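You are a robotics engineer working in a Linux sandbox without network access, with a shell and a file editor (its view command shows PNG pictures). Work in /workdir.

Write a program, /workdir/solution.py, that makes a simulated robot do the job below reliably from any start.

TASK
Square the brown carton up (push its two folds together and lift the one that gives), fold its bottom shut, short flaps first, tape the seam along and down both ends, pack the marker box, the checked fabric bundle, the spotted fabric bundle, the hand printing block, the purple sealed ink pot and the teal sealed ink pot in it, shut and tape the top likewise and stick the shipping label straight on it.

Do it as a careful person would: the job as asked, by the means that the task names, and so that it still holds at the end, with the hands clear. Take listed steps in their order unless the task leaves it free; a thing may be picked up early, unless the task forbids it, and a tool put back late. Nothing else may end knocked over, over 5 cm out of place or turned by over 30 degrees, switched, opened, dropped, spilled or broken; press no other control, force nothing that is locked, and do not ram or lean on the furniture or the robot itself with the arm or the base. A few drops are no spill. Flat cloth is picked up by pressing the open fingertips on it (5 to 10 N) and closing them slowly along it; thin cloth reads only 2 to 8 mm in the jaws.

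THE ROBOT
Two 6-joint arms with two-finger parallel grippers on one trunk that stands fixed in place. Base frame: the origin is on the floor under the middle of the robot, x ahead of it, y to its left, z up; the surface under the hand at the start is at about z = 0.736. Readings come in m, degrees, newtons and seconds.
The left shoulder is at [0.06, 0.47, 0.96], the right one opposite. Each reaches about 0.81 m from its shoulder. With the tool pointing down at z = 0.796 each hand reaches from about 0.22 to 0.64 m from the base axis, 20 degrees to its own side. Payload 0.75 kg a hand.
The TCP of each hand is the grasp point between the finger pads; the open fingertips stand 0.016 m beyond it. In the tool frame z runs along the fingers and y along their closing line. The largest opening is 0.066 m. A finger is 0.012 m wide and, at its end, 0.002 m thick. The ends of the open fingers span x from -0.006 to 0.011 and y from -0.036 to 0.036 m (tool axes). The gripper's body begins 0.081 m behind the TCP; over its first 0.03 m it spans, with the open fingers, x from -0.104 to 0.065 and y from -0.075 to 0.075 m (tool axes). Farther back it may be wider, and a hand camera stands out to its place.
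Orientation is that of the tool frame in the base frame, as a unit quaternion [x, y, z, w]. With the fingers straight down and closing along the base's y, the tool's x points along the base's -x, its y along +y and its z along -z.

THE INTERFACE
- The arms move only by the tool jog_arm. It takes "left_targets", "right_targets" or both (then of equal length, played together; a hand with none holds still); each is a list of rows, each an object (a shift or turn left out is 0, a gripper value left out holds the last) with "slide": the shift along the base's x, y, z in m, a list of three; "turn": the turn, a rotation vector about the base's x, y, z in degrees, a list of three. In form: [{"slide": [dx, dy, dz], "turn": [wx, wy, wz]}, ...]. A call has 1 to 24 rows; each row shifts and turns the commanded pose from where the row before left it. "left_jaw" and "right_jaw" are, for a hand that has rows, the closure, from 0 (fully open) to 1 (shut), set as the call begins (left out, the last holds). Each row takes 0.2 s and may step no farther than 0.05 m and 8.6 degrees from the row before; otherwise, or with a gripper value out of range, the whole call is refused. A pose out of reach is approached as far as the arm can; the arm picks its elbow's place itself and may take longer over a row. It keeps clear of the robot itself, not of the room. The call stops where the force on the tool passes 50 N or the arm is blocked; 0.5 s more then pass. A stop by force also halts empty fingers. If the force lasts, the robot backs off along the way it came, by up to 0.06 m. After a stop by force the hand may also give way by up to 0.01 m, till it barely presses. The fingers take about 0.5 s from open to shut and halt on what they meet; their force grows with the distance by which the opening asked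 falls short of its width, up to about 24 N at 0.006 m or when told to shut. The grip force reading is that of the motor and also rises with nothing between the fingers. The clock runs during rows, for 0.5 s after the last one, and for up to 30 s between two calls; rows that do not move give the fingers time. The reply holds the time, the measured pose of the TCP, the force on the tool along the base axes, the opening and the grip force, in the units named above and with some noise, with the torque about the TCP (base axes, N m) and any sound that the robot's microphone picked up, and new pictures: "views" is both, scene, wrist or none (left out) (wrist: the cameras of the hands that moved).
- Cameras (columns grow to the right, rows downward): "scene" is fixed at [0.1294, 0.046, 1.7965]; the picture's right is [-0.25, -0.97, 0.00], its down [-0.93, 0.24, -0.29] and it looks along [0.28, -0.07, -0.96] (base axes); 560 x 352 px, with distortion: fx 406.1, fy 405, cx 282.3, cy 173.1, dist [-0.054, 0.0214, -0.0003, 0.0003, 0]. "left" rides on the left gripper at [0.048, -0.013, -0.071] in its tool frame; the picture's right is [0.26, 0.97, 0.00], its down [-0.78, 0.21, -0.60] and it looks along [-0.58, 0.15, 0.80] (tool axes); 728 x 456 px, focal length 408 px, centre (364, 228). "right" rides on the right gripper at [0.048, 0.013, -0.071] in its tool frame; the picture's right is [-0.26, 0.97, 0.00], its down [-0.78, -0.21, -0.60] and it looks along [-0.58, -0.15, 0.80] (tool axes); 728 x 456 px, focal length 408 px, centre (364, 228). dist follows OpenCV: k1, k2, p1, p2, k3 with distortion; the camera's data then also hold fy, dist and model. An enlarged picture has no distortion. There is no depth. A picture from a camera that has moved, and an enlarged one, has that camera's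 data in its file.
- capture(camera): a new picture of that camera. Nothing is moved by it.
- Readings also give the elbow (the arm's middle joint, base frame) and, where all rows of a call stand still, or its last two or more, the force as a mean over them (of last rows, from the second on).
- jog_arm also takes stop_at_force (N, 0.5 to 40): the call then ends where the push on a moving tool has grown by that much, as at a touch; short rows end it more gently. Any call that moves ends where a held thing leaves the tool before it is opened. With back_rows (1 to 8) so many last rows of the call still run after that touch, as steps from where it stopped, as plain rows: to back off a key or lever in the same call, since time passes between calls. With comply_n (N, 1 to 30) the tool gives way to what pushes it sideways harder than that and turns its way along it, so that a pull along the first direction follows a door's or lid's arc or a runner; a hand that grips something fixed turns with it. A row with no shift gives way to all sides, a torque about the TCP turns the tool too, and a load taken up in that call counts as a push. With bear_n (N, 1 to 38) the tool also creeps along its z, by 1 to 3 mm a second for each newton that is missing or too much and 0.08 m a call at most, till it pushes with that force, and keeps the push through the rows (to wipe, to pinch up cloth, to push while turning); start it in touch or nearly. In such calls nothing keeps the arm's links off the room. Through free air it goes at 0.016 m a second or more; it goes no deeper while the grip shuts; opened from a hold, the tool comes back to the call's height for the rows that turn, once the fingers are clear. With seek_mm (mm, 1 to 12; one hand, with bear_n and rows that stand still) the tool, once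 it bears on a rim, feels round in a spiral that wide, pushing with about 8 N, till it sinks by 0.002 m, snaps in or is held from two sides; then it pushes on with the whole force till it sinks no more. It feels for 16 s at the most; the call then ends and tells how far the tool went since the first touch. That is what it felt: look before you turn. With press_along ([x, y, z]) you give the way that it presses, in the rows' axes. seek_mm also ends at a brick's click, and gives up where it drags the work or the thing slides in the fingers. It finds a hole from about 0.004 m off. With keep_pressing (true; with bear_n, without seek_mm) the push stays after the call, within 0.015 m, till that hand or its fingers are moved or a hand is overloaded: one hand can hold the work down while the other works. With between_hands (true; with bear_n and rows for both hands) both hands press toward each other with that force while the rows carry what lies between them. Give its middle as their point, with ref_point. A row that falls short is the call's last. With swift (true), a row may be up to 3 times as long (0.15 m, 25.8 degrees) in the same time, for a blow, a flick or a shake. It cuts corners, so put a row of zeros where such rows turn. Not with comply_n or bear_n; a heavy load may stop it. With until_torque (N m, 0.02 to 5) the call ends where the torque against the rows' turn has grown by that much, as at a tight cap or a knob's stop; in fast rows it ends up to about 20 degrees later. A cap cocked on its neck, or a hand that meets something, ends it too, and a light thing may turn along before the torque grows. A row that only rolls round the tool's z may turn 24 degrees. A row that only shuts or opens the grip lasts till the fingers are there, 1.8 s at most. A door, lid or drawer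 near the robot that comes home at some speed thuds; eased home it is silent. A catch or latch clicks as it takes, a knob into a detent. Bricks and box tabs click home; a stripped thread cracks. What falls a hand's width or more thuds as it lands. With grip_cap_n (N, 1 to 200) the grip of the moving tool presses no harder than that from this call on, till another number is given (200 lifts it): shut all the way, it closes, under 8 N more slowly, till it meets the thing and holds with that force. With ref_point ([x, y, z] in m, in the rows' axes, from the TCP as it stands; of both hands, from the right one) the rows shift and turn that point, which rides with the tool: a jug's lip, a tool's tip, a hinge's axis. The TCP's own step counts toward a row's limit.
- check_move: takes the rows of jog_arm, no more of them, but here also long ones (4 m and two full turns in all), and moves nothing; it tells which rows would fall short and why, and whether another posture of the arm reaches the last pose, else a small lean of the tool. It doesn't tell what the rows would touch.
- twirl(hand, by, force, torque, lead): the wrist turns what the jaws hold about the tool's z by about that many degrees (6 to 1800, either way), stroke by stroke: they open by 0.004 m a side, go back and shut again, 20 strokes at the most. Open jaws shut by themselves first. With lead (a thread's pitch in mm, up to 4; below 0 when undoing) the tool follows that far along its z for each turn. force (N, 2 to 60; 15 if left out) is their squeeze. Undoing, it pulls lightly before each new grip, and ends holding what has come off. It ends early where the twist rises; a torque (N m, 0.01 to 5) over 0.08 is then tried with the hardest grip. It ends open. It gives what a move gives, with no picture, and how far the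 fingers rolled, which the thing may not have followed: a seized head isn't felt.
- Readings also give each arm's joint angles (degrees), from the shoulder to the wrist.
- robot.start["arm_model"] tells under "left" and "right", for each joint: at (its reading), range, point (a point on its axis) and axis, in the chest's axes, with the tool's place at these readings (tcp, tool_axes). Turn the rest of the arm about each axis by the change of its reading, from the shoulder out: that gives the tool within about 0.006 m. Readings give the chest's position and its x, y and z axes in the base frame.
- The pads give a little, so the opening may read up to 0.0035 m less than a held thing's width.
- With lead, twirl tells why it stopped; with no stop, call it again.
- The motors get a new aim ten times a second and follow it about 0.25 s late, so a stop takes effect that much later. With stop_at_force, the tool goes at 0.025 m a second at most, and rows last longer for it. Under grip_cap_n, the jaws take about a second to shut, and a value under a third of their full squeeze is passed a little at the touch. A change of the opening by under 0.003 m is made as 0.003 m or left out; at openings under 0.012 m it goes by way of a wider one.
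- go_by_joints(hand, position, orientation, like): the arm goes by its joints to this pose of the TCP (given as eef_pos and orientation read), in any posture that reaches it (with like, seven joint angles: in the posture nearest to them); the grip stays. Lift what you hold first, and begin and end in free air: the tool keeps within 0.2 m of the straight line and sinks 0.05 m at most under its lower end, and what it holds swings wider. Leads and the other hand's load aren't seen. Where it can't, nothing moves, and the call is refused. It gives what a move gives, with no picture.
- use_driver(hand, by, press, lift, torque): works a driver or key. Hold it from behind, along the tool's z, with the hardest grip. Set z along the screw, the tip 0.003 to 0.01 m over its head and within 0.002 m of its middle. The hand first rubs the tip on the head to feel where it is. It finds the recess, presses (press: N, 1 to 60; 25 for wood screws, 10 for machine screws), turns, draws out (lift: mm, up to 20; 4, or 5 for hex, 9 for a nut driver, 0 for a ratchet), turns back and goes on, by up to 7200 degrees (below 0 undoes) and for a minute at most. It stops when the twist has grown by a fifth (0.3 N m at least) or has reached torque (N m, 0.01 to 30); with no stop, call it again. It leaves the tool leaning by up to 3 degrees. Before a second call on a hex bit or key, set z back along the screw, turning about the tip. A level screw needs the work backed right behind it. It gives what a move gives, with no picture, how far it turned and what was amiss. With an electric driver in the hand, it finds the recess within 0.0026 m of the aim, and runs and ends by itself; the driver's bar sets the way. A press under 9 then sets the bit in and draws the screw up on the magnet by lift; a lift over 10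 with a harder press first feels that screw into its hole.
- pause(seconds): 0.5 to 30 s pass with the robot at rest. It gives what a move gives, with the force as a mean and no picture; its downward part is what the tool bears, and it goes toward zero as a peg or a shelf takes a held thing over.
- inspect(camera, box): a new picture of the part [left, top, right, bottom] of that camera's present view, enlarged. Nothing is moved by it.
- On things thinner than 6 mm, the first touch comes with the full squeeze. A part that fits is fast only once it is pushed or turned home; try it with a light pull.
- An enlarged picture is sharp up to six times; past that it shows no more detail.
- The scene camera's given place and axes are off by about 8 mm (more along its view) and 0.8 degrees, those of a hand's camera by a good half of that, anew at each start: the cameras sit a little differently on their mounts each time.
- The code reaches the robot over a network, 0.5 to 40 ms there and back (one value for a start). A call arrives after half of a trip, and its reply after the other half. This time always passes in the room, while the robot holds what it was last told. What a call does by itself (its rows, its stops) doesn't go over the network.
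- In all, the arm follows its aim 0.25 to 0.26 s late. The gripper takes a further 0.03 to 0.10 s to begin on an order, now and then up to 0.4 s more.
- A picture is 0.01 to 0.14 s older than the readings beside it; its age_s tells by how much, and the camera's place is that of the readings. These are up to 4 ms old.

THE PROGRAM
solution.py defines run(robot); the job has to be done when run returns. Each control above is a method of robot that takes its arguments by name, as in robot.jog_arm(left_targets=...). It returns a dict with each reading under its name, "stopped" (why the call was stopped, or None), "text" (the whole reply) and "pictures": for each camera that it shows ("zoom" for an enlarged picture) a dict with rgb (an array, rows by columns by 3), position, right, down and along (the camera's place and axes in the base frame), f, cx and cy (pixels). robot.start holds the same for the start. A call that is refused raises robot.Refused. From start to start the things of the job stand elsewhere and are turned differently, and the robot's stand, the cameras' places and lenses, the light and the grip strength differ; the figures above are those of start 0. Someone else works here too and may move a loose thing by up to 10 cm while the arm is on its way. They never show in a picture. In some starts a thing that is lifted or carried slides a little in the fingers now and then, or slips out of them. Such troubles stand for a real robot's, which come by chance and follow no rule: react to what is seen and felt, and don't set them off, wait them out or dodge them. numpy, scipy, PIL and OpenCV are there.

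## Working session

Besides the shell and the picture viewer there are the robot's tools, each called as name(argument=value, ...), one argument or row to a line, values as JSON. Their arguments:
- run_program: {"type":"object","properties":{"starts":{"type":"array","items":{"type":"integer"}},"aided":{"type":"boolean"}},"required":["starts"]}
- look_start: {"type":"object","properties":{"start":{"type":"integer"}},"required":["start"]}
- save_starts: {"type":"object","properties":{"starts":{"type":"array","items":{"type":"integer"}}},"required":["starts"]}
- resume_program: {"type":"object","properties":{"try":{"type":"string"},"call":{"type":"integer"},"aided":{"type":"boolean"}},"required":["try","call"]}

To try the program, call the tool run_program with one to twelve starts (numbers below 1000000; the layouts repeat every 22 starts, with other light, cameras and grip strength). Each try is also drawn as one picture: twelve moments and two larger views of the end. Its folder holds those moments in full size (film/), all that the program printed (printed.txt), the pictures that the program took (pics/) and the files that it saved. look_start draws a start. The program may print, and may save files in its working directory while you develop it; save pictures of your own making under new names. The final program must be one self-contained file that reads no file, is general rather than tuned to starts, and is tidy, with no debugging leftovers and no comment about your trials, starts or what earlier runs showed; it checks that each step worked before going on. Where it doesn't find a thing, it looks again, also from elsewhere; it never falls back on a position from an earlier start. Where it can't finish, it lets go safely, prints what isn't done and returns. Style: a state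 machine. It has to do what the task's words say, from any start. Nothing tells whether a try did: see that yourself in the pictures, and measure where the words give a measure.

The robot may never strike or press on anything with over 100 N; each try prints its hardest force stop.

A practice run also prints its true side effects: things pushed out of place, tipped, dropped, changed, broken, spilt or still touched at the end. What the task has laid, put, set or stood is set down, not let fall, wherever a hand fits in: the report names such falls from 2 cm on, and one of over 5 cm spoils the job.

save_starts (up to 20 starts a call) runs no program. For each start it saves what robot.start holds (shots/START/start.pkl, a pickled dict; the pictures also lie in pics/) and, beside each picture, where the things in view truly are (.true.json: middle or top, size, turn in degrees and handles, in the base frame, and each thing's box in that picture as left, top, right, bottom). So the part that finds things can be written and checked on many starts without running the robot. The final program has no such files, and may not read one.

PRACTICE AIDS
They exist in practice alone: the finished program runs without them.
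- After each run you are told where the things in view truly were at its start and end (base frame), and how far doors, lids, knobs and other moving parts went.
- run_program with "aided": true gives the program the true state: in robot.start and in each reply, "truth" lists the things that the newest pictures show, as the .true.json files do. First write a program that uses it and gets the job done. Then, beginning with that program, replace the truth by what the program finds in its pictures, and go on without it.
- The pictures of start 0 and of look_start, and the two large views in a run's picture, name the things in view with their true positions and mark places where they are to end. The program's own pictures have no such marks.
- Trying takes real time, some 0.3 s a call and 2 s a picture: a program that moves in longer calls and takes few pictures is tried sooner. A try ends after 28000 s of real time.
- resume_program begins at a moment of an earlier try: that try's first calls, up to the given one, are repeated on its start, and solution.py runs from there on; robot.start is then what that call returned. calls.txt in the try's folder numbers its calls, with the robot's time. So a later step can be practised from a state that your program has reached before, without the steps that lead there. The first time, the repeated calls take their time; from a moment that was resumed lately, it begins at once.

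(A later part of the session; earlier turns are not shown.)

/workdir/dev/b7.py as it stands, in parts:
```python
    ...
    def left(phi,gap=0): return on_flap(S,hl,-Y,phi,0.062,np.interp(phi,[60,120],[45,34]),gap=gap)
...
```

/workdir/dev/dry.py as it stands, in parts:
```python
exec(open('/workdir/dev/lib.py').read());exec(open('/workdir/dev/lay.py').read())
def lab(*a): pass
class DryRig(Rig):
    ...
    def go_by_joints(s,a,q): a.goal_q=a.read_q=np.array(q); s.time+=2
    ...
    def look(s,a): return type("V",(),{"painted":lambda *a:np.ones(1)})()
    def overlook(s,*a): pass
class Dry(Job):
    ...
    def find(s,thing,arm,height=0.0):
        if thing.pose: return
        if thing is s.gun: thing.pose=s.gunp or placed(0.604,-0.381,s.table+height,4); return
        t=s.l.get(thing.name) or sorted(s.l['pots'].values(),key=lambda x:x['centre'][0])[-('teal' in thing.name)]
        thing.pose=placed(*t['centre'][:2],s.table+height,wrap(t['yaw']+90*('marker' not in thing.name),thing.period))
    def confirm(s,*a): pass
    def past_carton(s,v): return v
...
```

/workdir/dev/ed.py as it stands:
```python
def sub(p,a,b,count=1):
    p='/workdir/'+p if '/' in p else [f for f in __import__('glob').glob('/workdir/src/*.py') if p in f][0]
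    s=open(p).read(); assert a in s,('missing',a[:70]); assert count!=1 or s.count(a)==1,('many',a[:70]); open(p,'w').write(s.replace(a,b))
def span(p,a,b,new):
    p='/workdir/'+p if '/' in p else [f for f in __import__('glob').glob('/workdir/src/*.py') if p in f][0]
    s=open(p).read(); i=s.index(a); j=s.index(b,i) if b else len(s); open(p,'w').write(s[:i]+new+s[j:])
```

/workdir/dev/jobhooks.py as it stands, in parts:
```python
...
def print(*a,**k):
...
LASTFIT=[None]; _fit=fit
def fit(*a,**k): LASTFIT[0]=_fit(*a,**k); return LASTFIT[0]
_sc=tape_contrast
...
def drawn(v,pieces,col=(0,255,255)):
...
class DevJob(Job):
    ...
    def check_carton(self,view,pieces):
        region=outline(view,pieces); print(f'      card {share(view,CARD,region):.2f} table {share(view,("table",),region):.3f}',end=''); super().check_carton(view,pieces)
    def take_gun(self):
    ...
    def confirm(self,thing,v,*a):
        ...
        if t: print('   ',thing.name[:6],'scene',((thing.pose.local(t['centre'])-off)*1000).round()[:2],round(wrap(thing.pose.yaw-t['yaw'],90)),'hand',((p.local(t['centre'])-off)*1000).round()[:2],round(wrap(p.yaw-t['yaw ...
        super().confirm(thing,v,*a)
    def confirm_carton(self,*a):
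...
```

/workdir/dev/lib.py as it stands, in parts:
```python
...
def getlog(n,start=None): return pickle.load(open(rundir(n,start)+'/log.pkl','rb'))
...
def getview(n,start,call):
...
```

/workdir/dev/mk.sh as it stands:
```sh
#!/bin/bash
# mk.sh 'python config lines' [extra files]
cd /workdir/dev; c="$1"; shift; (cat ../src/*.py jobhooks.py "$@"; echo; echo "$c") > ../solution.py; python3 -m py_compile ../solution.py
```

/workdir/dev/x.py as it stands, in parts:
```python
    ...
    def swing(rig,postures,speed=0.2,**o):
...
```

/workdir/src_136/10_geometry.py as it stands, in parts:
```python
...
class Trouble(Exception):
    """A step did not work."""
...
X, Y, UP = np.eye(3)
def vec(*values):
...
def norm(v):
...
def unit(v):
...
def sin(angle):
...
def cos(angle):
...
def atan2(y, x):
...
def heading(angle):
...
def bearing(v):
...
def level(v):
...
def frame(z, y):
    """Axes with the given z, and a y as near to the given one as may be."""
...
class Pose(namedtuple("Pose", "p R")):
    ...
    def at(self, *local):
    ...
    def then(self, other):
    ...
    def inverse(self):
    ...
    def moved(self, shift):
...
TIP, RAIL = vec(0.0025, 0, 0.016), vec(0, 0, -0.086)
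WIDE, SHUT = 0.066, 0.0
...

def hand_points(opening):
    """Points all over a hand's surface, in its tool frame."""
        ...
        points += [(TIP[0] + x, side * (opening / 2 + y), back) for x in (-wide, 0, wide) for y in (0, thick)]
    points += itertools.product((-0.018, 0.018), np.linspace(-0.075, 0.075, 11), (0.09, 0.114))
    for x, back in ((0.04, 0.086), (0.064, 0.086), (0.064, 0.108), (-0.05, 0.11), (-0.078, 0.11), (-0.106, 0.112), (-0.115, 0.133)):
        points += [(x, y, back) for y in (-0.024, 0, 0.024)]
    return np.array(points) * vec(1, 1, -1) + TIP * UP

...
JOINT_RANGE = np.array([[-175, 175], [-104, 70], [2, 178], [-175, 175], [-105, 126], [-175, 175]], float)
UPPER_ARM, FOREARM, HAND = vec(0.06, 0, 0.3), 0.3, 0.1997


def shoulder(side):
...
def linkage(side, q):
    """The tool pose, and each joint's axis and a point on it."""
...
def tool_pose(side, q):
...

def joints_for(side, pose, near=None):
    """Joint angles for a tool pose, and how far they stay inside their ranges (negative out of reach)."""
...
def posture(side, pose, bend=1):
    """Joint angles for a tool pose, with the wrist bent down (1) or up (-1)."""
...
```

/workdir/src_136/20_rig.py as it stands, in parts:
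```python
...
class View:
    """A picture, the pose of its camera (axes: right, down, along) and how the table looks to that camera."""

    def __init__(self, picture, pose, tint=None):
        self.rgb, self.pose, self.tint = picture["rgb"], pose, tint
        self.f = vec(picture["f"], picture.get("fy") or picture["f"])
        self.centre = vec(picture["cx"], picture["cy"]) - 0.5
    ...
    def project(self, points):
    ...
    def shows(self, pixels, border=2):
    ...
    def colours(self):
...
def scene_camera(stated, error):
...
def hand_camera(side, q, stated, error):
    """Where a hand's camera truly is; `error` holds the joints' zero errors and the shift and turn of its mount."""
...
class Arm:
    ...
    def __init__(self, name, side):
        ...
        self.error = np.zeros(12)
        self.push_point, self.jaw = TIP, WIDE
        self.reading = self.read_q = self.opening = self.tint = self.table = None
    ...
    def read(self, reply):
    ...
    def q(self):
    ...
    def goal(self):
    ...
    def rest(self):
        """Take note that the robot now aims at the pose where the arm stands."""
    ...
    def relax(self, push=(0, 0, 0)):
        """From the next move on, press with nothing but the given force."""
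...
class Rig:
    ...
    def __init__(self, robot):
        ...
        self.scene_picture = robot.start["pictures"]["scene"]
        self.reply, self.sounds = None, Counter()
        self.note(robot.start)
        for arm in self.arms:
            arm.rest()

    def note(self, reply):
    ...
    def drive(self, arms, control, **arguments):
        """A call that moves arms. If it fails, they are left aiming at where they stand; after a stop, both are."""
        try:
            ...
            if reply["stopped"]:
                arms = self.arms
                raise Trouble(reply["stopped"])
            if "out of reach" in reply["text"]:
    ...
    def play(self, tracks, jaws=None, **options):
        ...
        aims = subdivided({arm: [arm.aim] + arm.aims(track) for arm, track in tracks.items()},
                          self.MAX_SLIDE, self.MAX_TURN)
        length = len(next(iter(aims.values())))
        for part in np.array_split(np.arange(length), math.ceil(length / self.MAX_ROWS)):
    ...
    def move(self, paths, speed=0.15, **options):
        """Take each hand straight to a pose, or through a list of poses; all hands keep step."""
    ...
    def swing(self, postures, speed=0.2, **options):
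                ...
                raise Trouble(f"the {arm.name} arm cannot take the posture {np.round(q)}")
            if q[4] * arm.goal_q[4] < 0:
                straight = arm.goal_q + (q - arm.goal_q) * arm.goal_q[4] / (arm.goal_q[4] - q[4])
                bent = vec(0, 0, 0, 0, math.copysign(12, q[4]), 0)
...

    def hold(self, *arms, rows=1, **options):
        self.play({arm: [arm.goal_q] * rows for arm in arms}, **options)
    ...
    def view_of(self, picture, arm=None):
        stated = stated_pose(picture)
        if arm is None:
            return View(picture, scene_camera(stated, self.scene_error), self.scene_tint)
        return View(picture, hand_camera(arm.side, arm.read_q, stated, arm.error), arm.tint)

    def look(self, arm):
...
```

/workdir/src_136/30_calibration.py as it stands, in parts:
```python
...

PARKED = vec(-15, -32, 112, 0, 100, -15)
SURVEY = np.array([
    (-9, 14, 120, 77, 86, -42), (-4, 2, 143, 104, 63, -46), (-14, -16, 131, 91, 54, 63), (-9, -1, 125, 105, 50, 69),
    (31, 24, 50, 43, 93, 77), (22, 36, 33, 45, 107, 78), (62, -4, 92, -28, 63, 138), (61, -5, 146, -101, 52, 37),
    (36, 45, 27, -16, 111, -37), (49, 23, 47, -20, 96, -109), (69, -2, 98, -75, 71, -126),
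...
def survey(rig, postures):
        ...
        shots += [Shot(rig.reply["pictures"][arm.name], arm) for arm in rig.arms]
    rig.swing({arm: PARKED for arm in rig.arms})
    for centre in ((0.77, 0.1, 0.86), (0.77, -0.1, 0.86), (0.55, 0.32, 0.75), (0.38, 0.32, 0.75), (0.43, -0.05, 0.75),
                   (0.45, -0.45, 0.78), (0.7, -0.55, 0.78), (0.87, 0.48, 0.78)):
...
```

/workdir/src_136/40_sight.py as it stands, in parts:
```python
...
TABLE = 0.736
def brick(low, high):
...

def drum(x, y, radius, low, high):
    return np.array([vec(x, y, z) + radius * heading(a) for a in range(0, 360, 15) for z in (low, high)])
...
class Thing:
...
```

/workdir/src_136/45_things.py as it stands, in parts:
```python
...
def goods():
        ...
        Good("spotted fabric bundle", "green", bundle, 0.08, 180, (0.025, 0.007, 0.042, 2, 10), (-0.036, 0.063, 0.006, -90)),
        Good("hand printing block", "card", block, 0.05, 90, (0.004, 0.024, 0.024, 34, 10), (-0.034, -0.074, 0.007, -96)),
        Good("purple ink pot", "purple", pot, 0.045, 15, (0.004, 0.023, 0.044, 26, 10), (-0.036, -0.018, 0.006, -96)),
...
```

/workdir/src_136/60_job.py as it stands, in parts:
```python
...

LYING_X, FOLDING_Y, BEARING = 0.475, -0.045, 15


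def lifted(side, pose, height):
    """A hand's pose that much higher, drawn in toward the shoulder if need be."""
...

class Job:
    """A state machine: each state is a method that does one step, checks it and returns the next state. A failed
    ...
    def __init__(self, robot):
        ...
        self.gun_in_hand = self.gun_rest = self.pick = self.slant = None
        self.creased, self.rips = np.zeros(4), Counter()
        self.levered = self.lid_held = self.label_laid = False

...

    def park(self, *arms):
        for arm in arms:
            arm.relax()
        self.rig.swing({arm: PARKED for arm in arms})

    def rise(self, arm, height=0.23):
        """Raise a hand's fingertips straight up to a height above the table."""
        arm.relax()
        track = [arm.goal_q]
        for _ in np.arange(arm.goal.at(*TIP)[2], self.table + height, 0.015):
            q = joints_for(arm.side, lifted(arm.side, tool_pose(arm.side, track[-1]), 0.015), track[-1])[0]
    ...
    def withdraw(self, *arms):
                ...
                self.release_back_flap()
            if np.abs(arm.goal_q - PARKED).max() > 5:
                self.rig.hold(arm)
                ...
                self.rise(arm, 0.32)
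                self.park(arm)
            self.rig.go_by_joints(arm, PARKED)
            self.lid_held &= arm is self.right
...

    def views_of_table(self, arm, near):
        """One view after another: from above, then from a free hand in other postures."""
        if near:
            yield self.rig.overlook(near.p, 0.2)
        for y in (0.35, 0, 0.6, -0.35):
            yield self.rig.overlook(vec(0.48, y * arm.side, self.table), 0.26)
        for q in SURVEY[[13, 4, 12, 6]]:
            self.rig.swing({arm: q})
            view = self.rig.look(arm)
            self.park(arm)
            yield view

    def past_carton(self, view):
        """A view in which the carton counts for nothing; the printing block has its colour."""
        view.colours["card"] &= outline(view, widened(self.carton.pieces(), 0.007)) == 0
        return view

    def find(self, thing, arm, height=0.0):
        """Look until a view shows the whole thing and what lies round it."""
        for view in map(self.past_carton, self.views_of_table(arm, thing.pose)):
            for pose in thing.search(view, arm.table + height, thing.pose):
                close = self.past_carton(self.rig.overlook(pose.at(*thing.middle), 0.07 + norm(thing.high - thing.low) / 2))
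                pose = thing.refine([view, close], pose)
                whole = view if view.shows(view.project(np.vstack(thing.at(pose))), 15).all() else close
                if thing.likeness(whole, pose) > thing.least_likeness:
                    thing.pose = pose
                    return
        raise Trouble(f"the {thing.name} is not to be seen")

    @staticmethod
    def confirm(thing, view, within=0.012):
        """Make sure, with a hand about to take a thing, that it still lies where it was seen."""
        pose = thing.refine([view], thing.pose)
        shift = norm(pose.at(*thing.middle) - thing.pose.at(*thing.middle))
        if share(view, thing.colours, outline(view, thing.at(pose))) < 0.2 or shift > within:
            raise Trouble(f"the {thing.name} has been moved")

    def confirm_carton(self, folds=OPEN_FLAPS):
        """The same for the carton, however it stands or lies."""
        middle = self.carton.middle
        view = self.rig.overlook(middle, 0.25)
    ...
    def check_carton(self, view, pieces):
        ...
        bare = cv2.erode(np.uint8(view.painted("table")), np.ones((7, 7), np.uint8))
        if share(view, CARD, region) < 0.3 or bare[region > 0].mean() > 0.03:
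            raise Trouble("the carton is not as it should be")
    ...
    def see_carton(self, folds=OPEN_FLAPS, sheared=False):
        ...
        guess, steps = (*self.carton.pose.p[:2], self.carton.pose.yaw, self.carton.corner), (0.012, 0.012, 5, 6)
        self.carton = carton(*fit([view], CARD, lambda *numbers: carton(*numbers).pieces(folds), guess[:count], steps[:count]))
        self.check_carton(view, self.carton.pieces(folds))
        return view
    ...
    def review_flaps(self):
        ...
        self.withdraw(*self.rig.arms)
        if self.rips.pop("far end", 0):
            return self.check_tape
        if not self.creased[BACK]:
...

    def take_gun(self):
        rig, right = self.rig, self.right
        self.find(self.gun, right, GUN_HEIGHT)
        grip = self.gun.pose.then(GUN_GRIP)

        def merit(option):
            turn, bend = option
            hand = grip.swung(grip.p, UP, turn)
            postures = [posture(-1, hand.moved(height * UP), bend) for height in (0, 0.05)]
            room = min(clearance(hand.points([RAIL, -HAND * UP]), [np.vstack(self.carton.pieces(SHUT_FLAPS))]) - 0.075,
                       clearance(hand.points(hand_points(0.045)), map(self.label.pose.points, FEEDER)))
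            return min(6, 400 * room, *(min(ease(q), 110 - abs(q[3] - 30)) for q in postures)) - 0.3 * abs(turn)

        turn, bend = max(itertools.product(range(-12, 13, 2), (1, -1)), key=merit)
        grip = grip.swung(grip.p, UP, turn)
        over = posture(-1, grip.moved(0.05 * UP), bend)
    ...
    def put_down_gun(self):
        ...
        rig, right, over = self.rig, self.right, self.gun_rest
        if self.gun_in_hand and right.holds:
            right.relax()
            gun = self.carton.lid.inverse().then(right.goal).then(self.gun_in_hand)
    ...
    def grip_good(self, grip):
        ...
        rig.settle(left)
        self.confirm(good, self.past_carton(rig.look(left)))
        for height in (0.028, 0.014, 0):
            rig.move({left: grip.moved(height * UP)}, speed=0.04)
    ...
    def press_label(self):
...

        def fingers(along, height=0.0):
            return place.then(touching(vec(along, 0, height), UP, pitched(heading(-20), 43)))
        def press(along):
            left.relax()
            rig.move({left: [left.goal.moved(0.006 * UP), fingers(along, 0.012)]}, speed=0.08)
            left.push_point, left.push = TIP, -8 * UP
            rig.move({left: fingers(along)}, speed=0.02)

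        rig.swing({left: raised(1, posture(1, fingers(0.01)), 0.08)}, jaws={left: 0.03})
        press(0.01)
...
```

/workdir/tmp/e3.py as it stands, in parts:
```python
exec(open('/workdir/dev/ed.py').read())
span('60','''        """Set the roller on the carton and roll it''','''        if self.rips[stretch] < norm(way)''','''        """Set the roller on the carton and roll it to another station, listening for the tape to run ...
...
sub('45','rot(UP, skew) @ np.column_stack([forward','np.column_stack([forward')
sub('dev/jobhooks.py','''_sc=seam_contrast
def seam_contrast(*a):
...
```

resume_program(
  try="136_start41",
  call=648,
  aided=true,
)

```text
start 41: the program ran to its end; ended at 952 s after 14 calls; force stops 1, the hardest at 50 N; side effects: kit carton back top is still touched; kit carton front top is still touched; kit gun is still touched; picture: runs/142_start41/film.png
truly, at the start (base frame, m): brown carton middle [0.453, 0.072, 0.745], turned -89.0 degrees; marker box middle [0.623, 0.3, 0.753], turned -93.0 degrees; brown carton inside top [0.408, 0.071, 0.832], turned -89.0 degrees; checked fabric bundle middle [0.367, 0.36, 0.759], turned -84.0 degrees; spotted fabric bundle middle [0.512, 0.363, 0.759], turned -84.0 degrees; hand printing block middle [0.524, 0.263, 0.765], turned -81.0 degrees; sealed ink pot middle [0.344, 0.26, 0.764], turned -69.0 degrees; sealed ink pot middle [0.434, 0.262, 0.764], turned -69.0 degrees; shipping label middle [0.459, -0.468, 0.818], turned -89.0 degrees; brown carton back bottom flap middle [0.362, -0.1, 0.755], turned to 0.0 degrees (shut 90.0, open 0.0); brown carton front bottom flap middle [0.359, 0.07, 0.745], turned to 0.0 degrees (shut 90.0, open 0.0); brown carton back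 wall middle [0.456, -0.098, 0.755], turned to 178.0 degrees (shut 90.0, open 0.0); brown carton left bottom flap middle [0.362, 0.105, 0.752], turned to 0.0 degrees (shut 90.0, open 0.0); brown carton left wall middle [0.452, 0.107, 0.752], turned to 2.0 degrees (shut 90.0, open 0.0); brown carton back top flap middle [0.55, -0.096, 0.755], turned to 0.0 degrees (shut 90.0, open 0.0); brown carton front top flap middle [0.547, 0.074, 0.745], turned to 0.0 degrees (shut 90.0, open 0.0)
truly, at the end (base frame, m): brown carton middle [0.469, 0.039, 0.795], turned -39.0 degrees; marker box middle [0.481, -0.034, 0.76], turned -41.0 degrees; spotted fabric bundle middle [0.34, -0.015, 0.766], turned -128.0 degrees; hand printing block middle [0.451, -0.103, 0.772], turned -43.0 degrees; shipping label middle [0.459, -0.468, 0.818], turned -89.0 degrees; brown carton left top flap middle [0.352, 0.022, 0.842], turned to 89.7 degrees (shut 90.0, open 0.0); red tape gun middle [0.632, -0.108, 0.844], turned 76.0 degrees; brown carton front top flap middle [0.441, 0.006, 0.846], turned to 90.0 degrees (shut 90.0, open 0.0); brown carton back top flap middle [0.385, -0.061, 0.846], turned to 90.0 degrees (shut 90.0, open 0.0); brown carton left wall middle [0.319, 0.049, 0.795], turned to 90.2 degrees (shut 90.0, open 0.0); brown carton back wall middle [0.358, -0.095, 0.795], turned to 89.8 degrees (shut 90.0, open 0.0); brown carton right top flap middle [0.474, -0.078, 0.842], turned to 89.7 degrees (shut 90.0, open 0.0); brown carton right wall middle [0.508, -0.105, 0.795], turned to 90.2 degrees (shut 90.0, open 0.0); leaflet middle [0.812, 0.039, 0.876], turned -89.0 degrees; label feeder middle [0.485, -0.467, 0.781], turned -89.0 degrees; zigzag fabric bolt middle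 [0.705, -0.553, 0.768], turned -177.0 degrees
truly, parts that move: brown carton back bottom flap turns from 90 (shut) to 0 (open) degrees: 0 at the start, -10.1 to 90.3 on the way, 90 at the end; brown carton front bottom flap turns from 90 (shut) to 0 (open) degrees: 0 at the start, -1.4 to 90.3 on the way, 90 at the end; brown carton back wall turns from 90 (shut) to 0 (open) degrees: 178 at the start, 45 to 178 on the way, 89.8 at the end; brown carton left bottom flap turns from 90 (shut) to 0 (open) degrees: 0 at the start, -0.1 to 91.6 on the way, 89.7 at the end; brown carton left wall turns from 90 (shut) to 0 (open) degrees: 2 at the start, 2 to 135 on the way, 90.2 at the end; brown carton back top flap turns from 90 (shut) to 0 (open) degrees: 0 at the start, -1.2 to 90.3 on the way, 90 at the end; brown carton front top flap turns from 90 (shut) to 0 (open) degrees: 0 at the start, -13.3 to 90.3 on the way, 90 at the end; brown carton left top flap turns from 90 (shut) to 0 (open) degrees: 0 at the start, -1.2 to 90.2 on the way, 89.7 at the end
```

```bash
cd /workdir && cut -c1-170 runs/137_start41/dev.txt
```

```text
cut: runs/137_start41/dev.txt: No such file or directory
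```

```bash
cd /workdir && dev/mk.sh "RESUME=('136_start41','take_gun1'); STOP='REVIEW tape_near_end1'" x.py
```

```text
(no output)
```

resume_program(
  try="136_start41",
  call=648,
  aided=true,
)

```text
start 41: the program ran to its end; ended at 981 s after 36 calls; force stops 0; side effects: kit gun is still touched; picture: runs/143_start41/film.png
truly, at the start (base frame, m): brown carton middle [0.453, 0.072, 0.745], turned -89.0 degrees; marker box middle [0.623, 0.3, 0.753], turned -93.0 degrees; brown carton inside top [0.408, 0.071, 0.832], turned -89.0 degrees; checked fabric bundle middle [0.367, 0.36, 0.759], turned -84.0 degrees; spotted fabric bundle middle [0.512, 0.363, 0.759], turned -84.0 degrees; hand printing block middle [0.524, 0.263, 0.765], turned -81.0 degrees; sealed ink pot middle [0.344, 0.26, 0.764], turned -69.0 degrees; sealed ink pot middle [0.434, 0.262, 0.764], turned -69.0 degrees; shipping label middle [0.459, -0.468, 0.818], turned -89.0 degrees; brown carton back bottom flap middle [0.362, -0.1, 0.755], turned to 0.0 degrees (shut 90.0, open 0.0); brown carton front bottom flap middle [0.359, 0.07, 0.745], turned to 0.0 degrees (shut 90.0, open 0.0); brown carton back wall middle [0.456, -0.098, 0.755], turned to 178.0 degrees (shut 90.0, open 0.0); brown carton left bottom flap middle [0.362, 0.105, 0.752], turned to 0.0 degrees (shut 90.0, open 0.0); brown carton left wall middle [0.452, 0.107, 0.752], turned to 2.0 degrees (shut 90.0, open 0.0); brown carton back top flap middle [0.55, -0.096, 0.755], turned to 0.0 degrees (shut 90.0, open 0.0); brown carton front top flap middle [0.547, 0.074, 0.745], turned to 0.0 degrees (shut 90.0, open 0.0)
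truly, at the end (base frame, m): brown carton middle [0.469, 0.039, 0.795], turned -39.0 degrees; brown carton inside top [0.414, -0.028, 0.751], turned -39.0 degrees; hand printing block middle [0.451, -0.103, 0.772], turned -43.0 degrees; shipping label middle [0.459, -0.468, 0.818], turned -89.0 degrees; red tape gun middle [0.614, -0.114, 1.078], turned 77.0 degrees; brown carton right top flap middle [0.474, -0.078, 0.844], turned to 87.6 degrees (shut 90.0, open 0.0); brown carton right wall middle [0.508, -0.105, 0.795], turned to 90.2 degrees (shut 90.0, open 0.0); brown carton front top flap middle [0.447, 0.013, 0.873], turned to 51.9 degrees (shut 90.0, open 0.0); brown carton back top flap middle [0.38, -0.068, 0.873], turned to 51.9 degrees (shut 90.0, open 0.0); leaflet middle [0.812, 0.039, 0.876], turned -89.0 degrees; brown carton right bottom flap middle [0.474, -0.078, 0.749], turned to 89.7 degrees (shut 90.0, open 0.0); brown carton back wall middle [0.358, -0.095, 0.796], turned to 89.8 degrees (shut 90.0, open 0.0); brown carton left top flap middle [0.352, 0.022, 0.844], turned to 87.7 degrees (shut 90.0, open 0.0); brown carton front bottom flap middle [0.441, 0.006, 0.745], turned to 90.0 degrees (shut 90.0, open 0.0); brown carton back bottom flap middle [0.385, -0.061, 0.745], turned to 90.0 degrees (shut 90.0, open 0.0)
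truly, parts that move: brown carton back bottom flap turns from 90 (shut) to 0 (open) degrees: 0 at the start, 0 to 90 on the way, 90 at the end; brown carton front bottom flap turns from 90 (shut) to 0 (open) degrees: 0 at the start, 0 to 90 on the way, 90 at the end; brown carton back wall turns from 90 (shut) to 0 (open) degrees: 178 at the start, 89.8 to 178 on the way, 89.8 at the end; brown carton left bottom flap turns from 90 (shut) to 0 (open) degrees: 0 at the start, 0 to 0 on the way, 0 at the end; brown carton left wall turns from 90 (shut) to 0 (open) degrees: 2 at the start, 2 to 90.2 on the way, 90.2 at the end; brown carton back top flap turns from 90 (shut) to 0 (open) degrees: 0 at the start, 0 to 90.3 on the way, 51.9 at the end; brown carton front top flap turns from 90 (shut) to 0 (open) degrees: 0 at the start, 0 to 90.3 on the way, 51.9 at the end; brown carton left top flap turns from 90 (shut) to 0 (open) degrees: 90 at the start, 87.7 to 90 on the way, 87.7 at the end
```

```bash
cd /workdir && cut -c1-170 runs/143_start41/dev.txt
```

```text
== 648 take_gun1 t=935 k=0.63
    tape g scene [11. -1.] 0 hand [ 1. -2.] 0 sh 0.67
target [ 19.4  40.5  48.1  49.4  43.8 -81.5]
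661 [19.4 51.7 64.6] [19.7 52.2 65.4] [19.9, 7.6, -13.3]
662 [19.4 50.7 64.6] [19.7 51.2 65.5] [8.3, 3.8, -12.6]
663 [19.4 49.7 64.6] [19.7 50.4 65.5] [13.0, 4.6, -12.1]
664 [19.4 48.7 64.6] [19.7 49.2 65.5] [16.6, 6.6, -11.3]
665 [19.4 47.7 64.6] [19.7 48.4 65.6] [14.5, 4.4, -12.1]
666 [19.4 46.7 64.6] [19.6 47.4 65.5] [18.8, 6.2, -10.4]
667 [19.4 45.7 64.6] [19.7 46.4 65.6] [10.4, 4.2, -11.0]
668 12 [19.4 39.7 64.6] [19.6 40.8 65.5] [6.0, 3.2, -11.0]
669 6 [19.4 33.7 64.6] [19.6 34.3 65.8] [22.7, 7.2, -4.4]
670 3 [19.4 27.7 64.6] [19.6 28.7 65.8] [3.8, 0.8, -11.5]
677 [-15. -55. 135.   0.  25. -15.] [-14.5 -55.1 134.8  -1.6  25.6 -13.4] [3.3, 1.6, 5.2]
679 [-15. -80. 165.   0.  20. -15.] [-13.6 -79.2 165.2  -5.1  19.   -9.6] [1.0, 0.5, 4.9]
681 NOTE left hand out of reach, approached as far as the arm can: row 2 (row 2: the arm would meet the robot's body; short by 0.018 m and 5.0 degrees)
a pose was out of reach
681 [-20.1 -80.2 165.7   0.5  18.9 -15.6] [-20.1 -80.2 165.7   0.5  18.9 -15.6] [3.3, 2.0, 4.5]
683 [-15. -32. 112.   0. 100. -15.] [-14.5 -32.5 111.3  -0.1 100.8 -14.3] [-5.2, 0.2, -6.8]
Traceback (most recent call last):
  File "solution.py", line 2452, in run
    while state: state=job.step(state)
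                       ~~~~~~~~^^^^^^^
  File "solution.py", line 2386, in step
    after=super().step(state)
  File "solution.py", line 1188, in step
    return state()
  File "solution.py", line 2402, in take_gun
    try: return super().take_gun()
                ~~~~~~~~~~~~~~~~^^
  File "solution.py", line 1841, in take_gun
    rig.swing({right: raised(-1, over, 0.2)}, speed=0.12)
    ~~~~~~~~~^^^^^^^^^^^^^^^^^^^^^^^^^^^^^^^^^^^^^^^^^^^^
  File "solution.py", line 2476, in swing
    raise KeyError
KeyError
```

```bash
cd /workdir && cat > tmp/q.py <<'E'
import re,glob,numpy as np,collections
D=collections.defaultdict(list)
for f in glob.glob('/workdir/runs/13[3-6]_start*/dev.txt'):
    for l in open(f):
        m=re.match(r'\s+(.{6}) scene \[(.*?)\] (-?\d+) hand \[(.*?)\] (-?\d+) sh (\S+)',l)
        if m:
            s,h=np.array(m[2].split(),float),np.array(m[4].split(),float)
            if np.abs(s).max()<15: D[m[1]].append([*s,int(m[3]),*h,int(m[5]),*(h-s),float(m[6])])
np.set_printoptions(precision=1,suppress=True,linewidth=200)
for k,v in D.items(): v=np.array(v); print(k,len(v),'mean',v.mean(0),'sd',v.std(0),'maxdiff',np.abs(v[:,6:8]).max(0),'minsh',v[:,8].min())
E
python3 tmp/q.py
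```

```text
tape g 70 mean [-0.5 -0.6  0.4 -6.1  0.1 -0.  -5.5  0.7  0.8] sd [5.  3.4 0.7 5.1 3.2 0.7 1.8 0.9 0.1] maxdiff [9. 3.] minsh 0.62
marker 43 mean [ 1.2  0.7 -0.4  1.6  0.3  1.2  0.4 -0.4  0.7] sd [3.7 3.7 0.9 5.8 3.7 0.9 4.3 1.6 0. ] maxdiff [10.  8.] minsh 0.61
checke 33 mean [ 0.7  0.4  0.2  1.8  0.8 -0.   1.1  0.3  0.5] sd [4.  2.  0.6 4.3 2.4 0.6 0.8 1.1 0. ] maxdiff [3. 2.] minsh 0.43
spotte 32 mean [-0.9  0.1  0.1  1.5  0.1 -0.1  2.4 -0.   0.6] sd [4.  3.  0.8 4.4 3.5 0.7 1.3 1.  0. ] maxdiff [5. 2.] minsh 0.49
hand p 33 mean [ 0.   0.  -0.   0.8 -2.2  0.3  0.8 -2.2  0.9] sd [3.5 3.6 1.1 3.2 4.4 1.1 0.9 1.6 0.1] maxdiff [3. 6.] minsh 0.65
purple 31 mean [  0.6   0.1 -14.1   0.9  -0.8 -16.3   0.3  -1.    0.9] sd [ 3.4  2.1 17.7  3.3  2.6 14.2  0.8  1.   0. ] maxdiff [2. 3.] minsh 0.93
teal i 31 mean [  0.7   0.3 -13.3   1.7  -1.  -16.6   1.   -1.3   1. ] sd [ 3.5  2.5 13.4  3.5  3.2 10.1  0.8  1.1  0. ] maxdiff [3. 4.] minsh 0.94
shippi 28 mean [ 0.5 -0.3 -0.2  0.5 -0.4 -0.2 -0.  -0.   1. ] sd [4.9 2.6 0.7 5.  2.8 0.7 0.2 0.5 0. ] maxdiff [1. 1.] minsh 0.97
```

```bash
cd /workdir && cat > tmp/e.py <<'E'
exec(open('/workdir/dev/ed.py').read())
sub('10_','''UPPER_ARM, FOREARM, HAND = vec(0.06, 0, 0.3), 0.3, 0.1997
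''','''UPPER_ARM, FOREARM, HAND = vec(0.06, 0, 0.3), 0.3, 0.1997
READY, FOLDED = vec(-15, -32, 112, 0, 100, -15), vec(-5, -80, 165, 0, 30, -15)
''')
sub('10_','''def joints_for(''','''def arm_pieces(side, q):
    """An arm's rough shape, as convex pieces."""
    tool, _, points = linkage(side, q)
    ball = np.array([heading(angle) * cos(rise) + UP * sin(rise) for angle in range(0, 360, 45) for rise in (-50, 0, 50)])
    knots = [centre + radius * ball for centre, radius in zip((*points[1:4], tool.at(*RAIL), tool.at(*TIP)),
                                                              (0.03, 0.05, 0.05, 0.07, 0.025))]
    return [np.vstack(pair) for pair in zip(knots, knots[1:])]


def joints_for(''')
sub('30_','PARKED = vec(-15, -32, 112, 0, 100, -15)\n','')
sub('30_','    rig.swing({arm: PARKED for arm in rig.arms})\n','    rig.park(*rig.arms)\n')
# rig
sub('20_','''    """A picture, the pose of its camera (axes: right, down, along) and how the table looks to that camera."""

    def __init__(self, picture, pose, tint=None):
        self.rgb, self.pose, self.tint = picture["rgb"], pose, tint
''','''    """A picture, the pose of its camera (axes: right, down, along), how the table looks to that camera, and the
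    pieces of the arms that may be in the way."""

    def __init__(self, picture, pose, tint=None, arms=()):
        self.rgb, self.pose, self.tint, self.arms = picture["rgb"], pose, tint, list(arms)
''')
sub('20_','self.push_point, self.jaw = TIP, WIDE','self.push_point, self.jaw, self.parked = TIP, WIDE, READY')
sub('20_','''        self.reply, self.sounds = None, Counter()
        self.note(robot.start)
        for arm in self.arms:
            arm.rest()
''','''        self.reply, self.sounds, self.longest_slide = None, Counter(), self.MAX_SLIDE
        self.note(robot.start)
        view = self.view_of(self.scene_picture)
        for arm in self.arms:
            arm.rest()
            if hidden(view, [WORKING_PLACE], arm_pieces(arm.side, READY)) > 0.2:
                arm.parked = FOLDED
''')
sub('20_','''        """A call that moves arms. If it fails, they are left aiming at where they stand; after a stop, both are."""''',
'''        """A call that moves arms. If it fails, they are left aiming at where they stand; after a stop, both are,
        and the next moves are gentle."""''')
sub('20_','''                arms = self.arms
''','''                arms, self.longest_slide = self.arms, 0.007
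''')
sub('20_','''                          self.MAX_SLIDE, self.MAX_TURN)
''','''                          self.longest_slide, self.MAX_TURN)
        self.longest_slide = min(1.2 * self.longest_slide, self.MAX_SLIDE)
''')
sub('20_','''            if q[4] * arm.goal_q[4] < 0:
''','''            if arm.goal_q[1] < -60 and q is not READY:
                self.swing({arm: READY})
            if q[4] * arm.goal_q[4] < 0:
''')
sub('20_','''    def hold(self, *arms''','''    def park(self, *arms):
        """Take arms out of the way, and out of the scene camera's sight."""
        for arm in arms:
            arm.relax()
        self.swing(dict.fromkeys(arms, READY))
        for arm in arms:
            if (arm.parked != READY).any():
                self.swing({arm: arm.parked})

    def hold(self, *arms''')
sub('20_','''        if arm is None:
            return View(picture, scene_camera(stated, self.scene_error), self.scene_tint)
        return View(picture, hand_camera(arm.side, arm.read_q, stated, arm.error), arm.tint)
''','''        others = [piece for other in self.arms if other is not arm for piece in arm_pieces(other.side, other.q)]
        if arm is None:
            return View(picture, scene_camera(stated, self.scene_error), self.scene_tint, others)
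        return View(picture, hand_camera(arm.side, arm.read_q, stated, arm.error), arm.tint, others)
''')
# sight
sub('40_','''def drum(''','''WORKING_PLACE = brick((0.3, -0.4, TABLE), (0.6, 0.4, TABLE + 0.12))


def drum(''')
sub('40_','''def fit(''','''def hidden(view, pieces, behind):
    """How much of some pieces' outline others cover."""
    region = outline(view, pieces)
    return np.count_nonzero(region & outline(view, behind)) / max(np.count_nonzero(region), 1)


def fit(''')
# job
span('60_','    def park(self','    def rise(','')
sub('60_','self.park(','self.rig.park(',0)
sub('60_','arm.goal_q - PARKED','arm.goal_q - arm.parked'); sub('60_','            self.rig.go_by_joints(arm, PARKED)','            self.rig.go_by_joints(arm, arm.parked)')
sub('60_','PARKED','READY')
span('60_','def lifted(','class Job','''def lifted(side, pose, height, reach=0.575):
    """A hand's pose that much higher, drawn in if need be so that its wrist stays within reach of the shoulder."""
    wrist = pose.at(0, 0, -HAND) + height * UP - shoulder(side)
    surplus = max(norm(level(wrist)) - math.sqrt(reach ** 2 - wrist[2] ** 2), 0)
    return pose.moved(height * UP - surplus * unit(level(wrist)))


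def raised(side, q, height, reach=0.575):
    """The same for a posture, with the wrist's joints unchanged."""
    return np.r_[posture(side, lifted(side, tool_pose(side, q), height, reach))[:3], q[3:]]


''')
sub('60_','raised(-1, over, 0.2)','raised(-1, over, 0.2, LOADED_REACH)',0)
sub('60_','LYING_X, FOLDING_Y, BEARING = 0.475, -0.045, 15','LYING_X, FOLDING_Y, BEARING, LOADED_REACH = 0.475, -0.045, 15, 0.54')
span('60_','    def views_of_table','    def confirm_carton','''    def views_of_table(self, arm, near):
        """One view after another, from the scene camera and from a free hand; first those of where a thing lay."""
        def from_hand(q):
            self.rig.swing({arm: q})
            view = self.rig.look(arm)
            self.rig.park(arm)
            return view

        if near:
            yield self.rig.overlook(near.p, 0.2)
            yield from_hand(vec(np.clip(-arm.side * bearing(near.p - shoulder(arm.side)), -15, 35), -10, 100, 0, 100, -15))
        for y in (0.35, 0, 0.6, -0.35):
            yield self.rig.overlook(vec(0.48, y * arm.side, self.table), 0.26)
        yield from map(from_hand, SURVEY[[13, 4, 12, 6]])

    def past_carton(self, view):
        """A view in which the carton counts for nothing; the printing block and the tape gun have its colours."""
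        elsewhere = outline(view, widened(self.carton.pieces(self.folds), 0.007)) == 0
        for colour in CARD:
            view.colours[colour] &= elsewhere
        return view

    def find(self, thing, arm, height=0.0):
        """Look until a view shows the whole thing and what lies round it; failing that, take the fullest sight."""
        sights = []
        for view in map(self.past_carton, self.views_of_table(arm, thing.pose)):
            for pose in thing.search(view, arm.table + height, thing.pose):
                close = self.past_carton(self.rig.overlook(pose.at(*thing.middle), 0.07 + norm(thing.high - thing.low) / 2))
                pose = thing.refine([view, close], pose)
                whole = view if view.shows(view.project(np.vstack(thing.at(pose))), 15).all() else close
                if thing.likeness(whole, pose) > thing.least_likeness:
                    sights.append((self.hidden_share(whole, thing, pose), pose))
                    break
            if sights and sights[-1][0] < 0.25:
                break
        if not sights:
            raise Trouble(f"the {thing.name} is not to be seen")
        thing.pose = min(sights, key=lambda sight: sight[0])[1]

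    def hidden_share(self, view, thing, pose):
        """How much of a thing the arms hide, and the carton if it lies beyond that."""
        middle, camera = pose.at(*thing.middle), view.pose.p
        beyond = norm(level(middle - camera)) > norm(level(self.carton.middle - camera)) and not self.carton.contains(middle)
        return hidden(view, thing.at(pose), view.arms + (self.carton.pieces(self.folds) if beyond and self.carton.square else []))

    @staticmethod
    def confirm(thing, view, within=0.012):
        """Make sure, with a hand about to take a thing, that it still lies where it was seen; gives its shift."""
        pose = thing.refine([view], thing.pose)
        shift = pose.at(*thing.middle) - thing.pose.at(*thing.middle)
        if share(view, thing.colours, outline(view, thing.at(pose))) < 0.2 or norm(shift) > within:
            raise Trouble(f"the {thing.name} has been moved")
        return shift

''')
sub('60_','''        if share(view, CARD, region) < 0.3 or bare[region > 0].mean() > 0.03:''','''        if share(view, CARD, region) < min(0.3, 0.55 - 0.7 * hidden(view, pieces, view.arms)) or bare[region > 0].mean() > 0.03:''')
sub('60_','''carton(*numbers).pieces(folds), guess[:count], steps[:count]))
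''','''carton(*numbers).pieces(folds), guess[:count], steps[:count], stiffness=60))
        self.folds = folds
''')
sub('60_','''        self.creased, self.rips = np.zeros(4), Counter()
        self.levered''','''        self.folds, self.creased, self.rips = OPEN_FLAPS, np.zeros(4), Counter()
        self.gun_dropped = self.levered''')
sub('60_','''        self.confirm(good, self.past_carton(rig.look(left)))
''','''        closing = level(grip.R[:, 1])
        grip = grip.moved(0.7 * closing * (closing @ self.confirm(good, self.past_carton(rig.look(left)))))
''')
sub('45_','(0.004, 0.024, 0.024, 34, 10)','(0.004, 0.0255, 0.024, 34, 10)')
# gun
sub('60_','''    def take_gun(self):
        rig, right = self.rig, self.right
        self.find(self.gun, right, GUN_HEIGHT)
''','''    def take_gun(self):
        self.pick_up_gun()
        return self.tape_near_end

    def tidy_gun(self):
        """Put a gun back that has slipped from the fingers when the seam was taped."""
        self.pick_up_gun()
        self.put_down_gun()
        return self.review_flaps

    def pick_up_gun(self):
        rig, right = self.rig, self.right
        self.gun_dropped = False
        self.find(self.gun, right, GUN_HEIGHT)
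''')
sub('60_''','''LOADED_REACH)}, speed=0.12)
        return self.tape_near_end
''','''LOADED_REACH)}, speed=0.12)
''')
sub('60_','''        if self.rips.pop("far end", 0):
''','''        if self.rips["far end"] and self.gun_dropped:
            return self.tidy_gun
        if self.rips.pop("far end", 0):
''')
sub('60_','''        if self.gun_in_hand and right.holds:
''','''        self.gun_dropped |= bool(self.gun_in_hand) and not right.holds
        if self.gun_in_hand and right.holds:
''')
sub('60_','''            rig.move({left: [left.goal.moved(0.006 * UP), fingers(along, 0.012)]}, speed=0.08)
            left.push_point, left.push = TIP, -8 * UP
            rig.move({left: fingers(along)}, speed=0.02)
''','''            rig.move({left: left.goal.moved(0.012 * UP)}, speed=0.05)
            rig.move({left: fingers(along, 0.012)}, speed=0.08)
            left.push_point, left.push = TIP, -8 * UP
            rig.move({left: fingers(along)}, speed=0.02)
''')
E
python3 tmp/e.py && python3 - <<'E'
import re
p='/workdir/src/60_job.py'; s=open(p).read()
parts=re.split(r'(?=\n    def )',s)
parts=[x.replace('self.rig.park(','rig.park(') if re.search(r'\n        rig(, \w+)* = self\.rig',x) else x for x in parts]
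open(p,'w').write(''.join(parts))
for f in ('dry.py','jobhooks.py'):
    p='/workdir/dev/'+f; s=open(p).read().replace('PARKED','READY')
    s=s.replace("    def confirm(s,*a): pass","    def confirm(s,*a): return np.zeros(3)").replace("        super().confirm(thing,v,*a)","        return super().confirm(thing,v,*a)")
    s=s.replace("""    def take_gun(self):
        try: return super().take_gun()""","""    def hidden_share(self,v,thing,pose):
        h=super().hidden_share(v,thing,pose)
        if h>0.1: print(f'    {thing.name[:6]} hidden {h:.2f}')
        return h
    def pick_up_gun(self):
        try: return super().pick_up_gun()""").replace("""table {share(view,("table",),region):.3f}'""","""hid {hidden(view,pieces,view.arms):.2f} table {share(view,("table",),region):.3f}'""")
    open(p,'w').write(s)
E
grep -n "park(" src/60_job.py | grep -v " rig.park"; timeout 550 python3 dev/dryall.py 99 2>&1 | tail
```

```text
94:                self.rig.park(arm)
105:            self.rig.park(arm)
13 stand_up       t=359 | R q2 18 q4 12 rng 7 jump 8
13 stow_good      t=480 | L q2 36 q4 83 rng 12 jump 4
done
```

```bash
cd /workdir && cat > tmp/e.py <<'E'
exec(open('/workdir/dev/ed.py').read())
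span('10_','def hand_points(','    points += itertools.product((-0.018','''def fingers(opening):
    """Points all over each finger, in the tool frame."""
    sections = [(np.interp(back, [0, 0.065], [0.006, 0.027]), np.interp(back, [0, 0.06], [0.002, 0.027]), back)
                for back in np.linspace(0, 0.09, 10)]
    return [TIP + [(x, side * (opening / 2 + y), -back) for wide, thick, back in sections for x in (-wide, 0, wide) for y in (0, thick)]
            for side in (1, -1)]


def hand_points(opening):
    """The same for the whole hand."""
''')
sub('10_','    points += itertools.product((-0.018, 0.018), np.linspace(-0.075, 0.075, 11), (0.09, 0.114))','    points = list(itertools.product((-0.018, 0.018), np.linspace(-0.075, 0.075, 11), (0.09, 0.114)))')
sub('10_','    return np.array(points) * vec(1, 1, -1) + TIP * UP','    return np.vstack([*fingers(opening), np.array(points) * vec(1, 1, -1) + TIP * UP])')
sub('20_','''        return View(picture, hand_camera(arm.side, arm.read_q, stated, arm.error), arm.tint, others)
''','''        own = [arm.pose.points(finger) for finger in fingers(arm.opening)]
        return View(picture, hand_camera(arm.side, arm.read_q, stated, arm.error), arm.tint, others + own)
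''')
sub('60_','''            yield from_hand(vec(np.clip(-arm.side * bearing(near.p - shoulder(arm.side)), -15, 35), -10, 100, 0, 100, -15))
''','''            way = near.p - shoulder(arm.side)
            yield from_hand(vec(np.clip(-arm.side * bearing(way), -15, 35), -10, 85, 0, 120 - atan2(norm(level(way)) - 0.28, 0.5), 0))
''')
sub('60_','def views_of_table(self, arm, near):','def views_of_table(self, arm, thing):')
sub('60_','''        if near:
            yield self.rig.overlook(near.p, 0.2)
            way = near.p - shoulder(arm.side)
''','''        if thing.pose:
            yield self.rig.overlook(thing.pose.at(*thing.middle), 0.2)
            way = thing.pose.at(*thing.middle) - shoulder(arm.side)
''')
sub('60_','self.views_of_table(arm, thing.pose)','self.views_of_table(arm, thing)')
sub('60_','def fingers(along, height=0.0)','def fingertips(along, height=0.0)')
sub('60_','fingers(along','fingertips(along',0); sub('60_','fingers(0.01)','fingertips(0.01)')
E
python3 tmp/e.py; cat > tmp/q.py <<'E'
exec(open('/workdir/dev/cv.py').read())
v=getview(136,52,227); e=[e for e in getlog(136,52) if e['n']==227][0]; P=tool_pose(-1,e['q']['right'])
cv2.imwrite('/workdir/tmp/m.png',drawn(v,[P.points(f) for f in fingers(WIDE)])[:,:,::-1])
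cam=P.inverse().then(v.pose)
for t in ((0.3,-0.3),(0.45,-0.25),(0.65,-0.22),(0.55,-0.45),(0.6,-0.1)):
    way=vec(*t,0.75)-shoulder(-1); q=vec(np.clip(bearing(way),-15,35),-10,85,0,120-atan2(norm(level(way))-0.28,0.5),0); T=tool_pose(-1,q)
    v.pose=T.then(cam); print(t,q.round(),T.p.round(2),v.project(vec(*t,0.75)).round(),hidden(v,[drum(*t,0.06,0.74,0.77)],[T.points(f) for f in fingers(WIDE)]))
E
python3 tmp/q.py
```

```text
(0.3, -0.3) [ 35. -10.  85.   0. 118.   0.] [ 0.27 -0.33  1.15] [391. 117.] 0.0
(0.45, -0.25) [ 29. -10.  85.   0. 101.   0.] [ 0.33 -0.32  1.14] [385.  92.] 0.0
(0.65, -0.22) [ 23. -10.  85.   0.  84.   0.] [ 0.4  -0.33  1.16] [382.  70.] 0.0
(0.55, -0.45) [  2. -10.  85.   0.  97.   0.] [ 0.38 -0.46  1.15] [384.  86.] 0.0
(0.6, -0.1) [ 34. -10.  85.   0.  83.   0.] [ 0.37 -0.26  1.16] [382.  69.] 0.0
```

View /workdir/tmp/m.png

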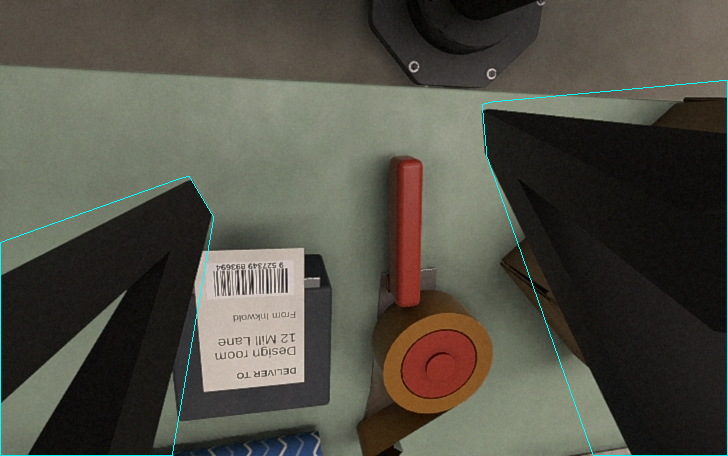

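```bash
cd /workdir && cat > tmp/e.py <<'E'
exec(open('/workdir/dev/ed.py').read())
sub('60_','''-10, 85, 0, 120 - atan2(norm(level(way)) - 0.28, 0.5), 0))''','''-10, 95, 0, min(122 - atan2(norm(level(way)) - 0.26, 0.45), 115), 0))''')
sub('60_','''            self.rig.swing({arm: q})
            view =''','''            self.rig.swing({arm: q}, jaws={arm: WIDE})
            view =''')
sub('60_','''            yield from_hand(vec(np.clip(-arm.side * bearing(way), -15, 35), -10, 95, 0, min(122 - atan2(norm(level(way)) - 0.26, 0.45), 115), 0))
''','''            turn, nod = np.clip(-arm.side * bearing(way), -15, 35), min(122 - atan2(norm(level(way)) - 0.26, 0.45), 115)
            yield from_hand(vec(turn, -10, 95, 0, nod, 0))
''')
E
python3 tmp/e.py; timeout 550 python3 dev/dryall.py 99 2>&1 | tail -4;  dev/mk.sh "SNAPS=('fold_back','tape_far_end','let_go'); STOP=None"
```

```text
13 stand_up       t=359 | R q2 18 q4 12 rng 7 jump 8
13 stow_good      t=480 | L q2 36 q4 83 rng 12 jump 4
done
```

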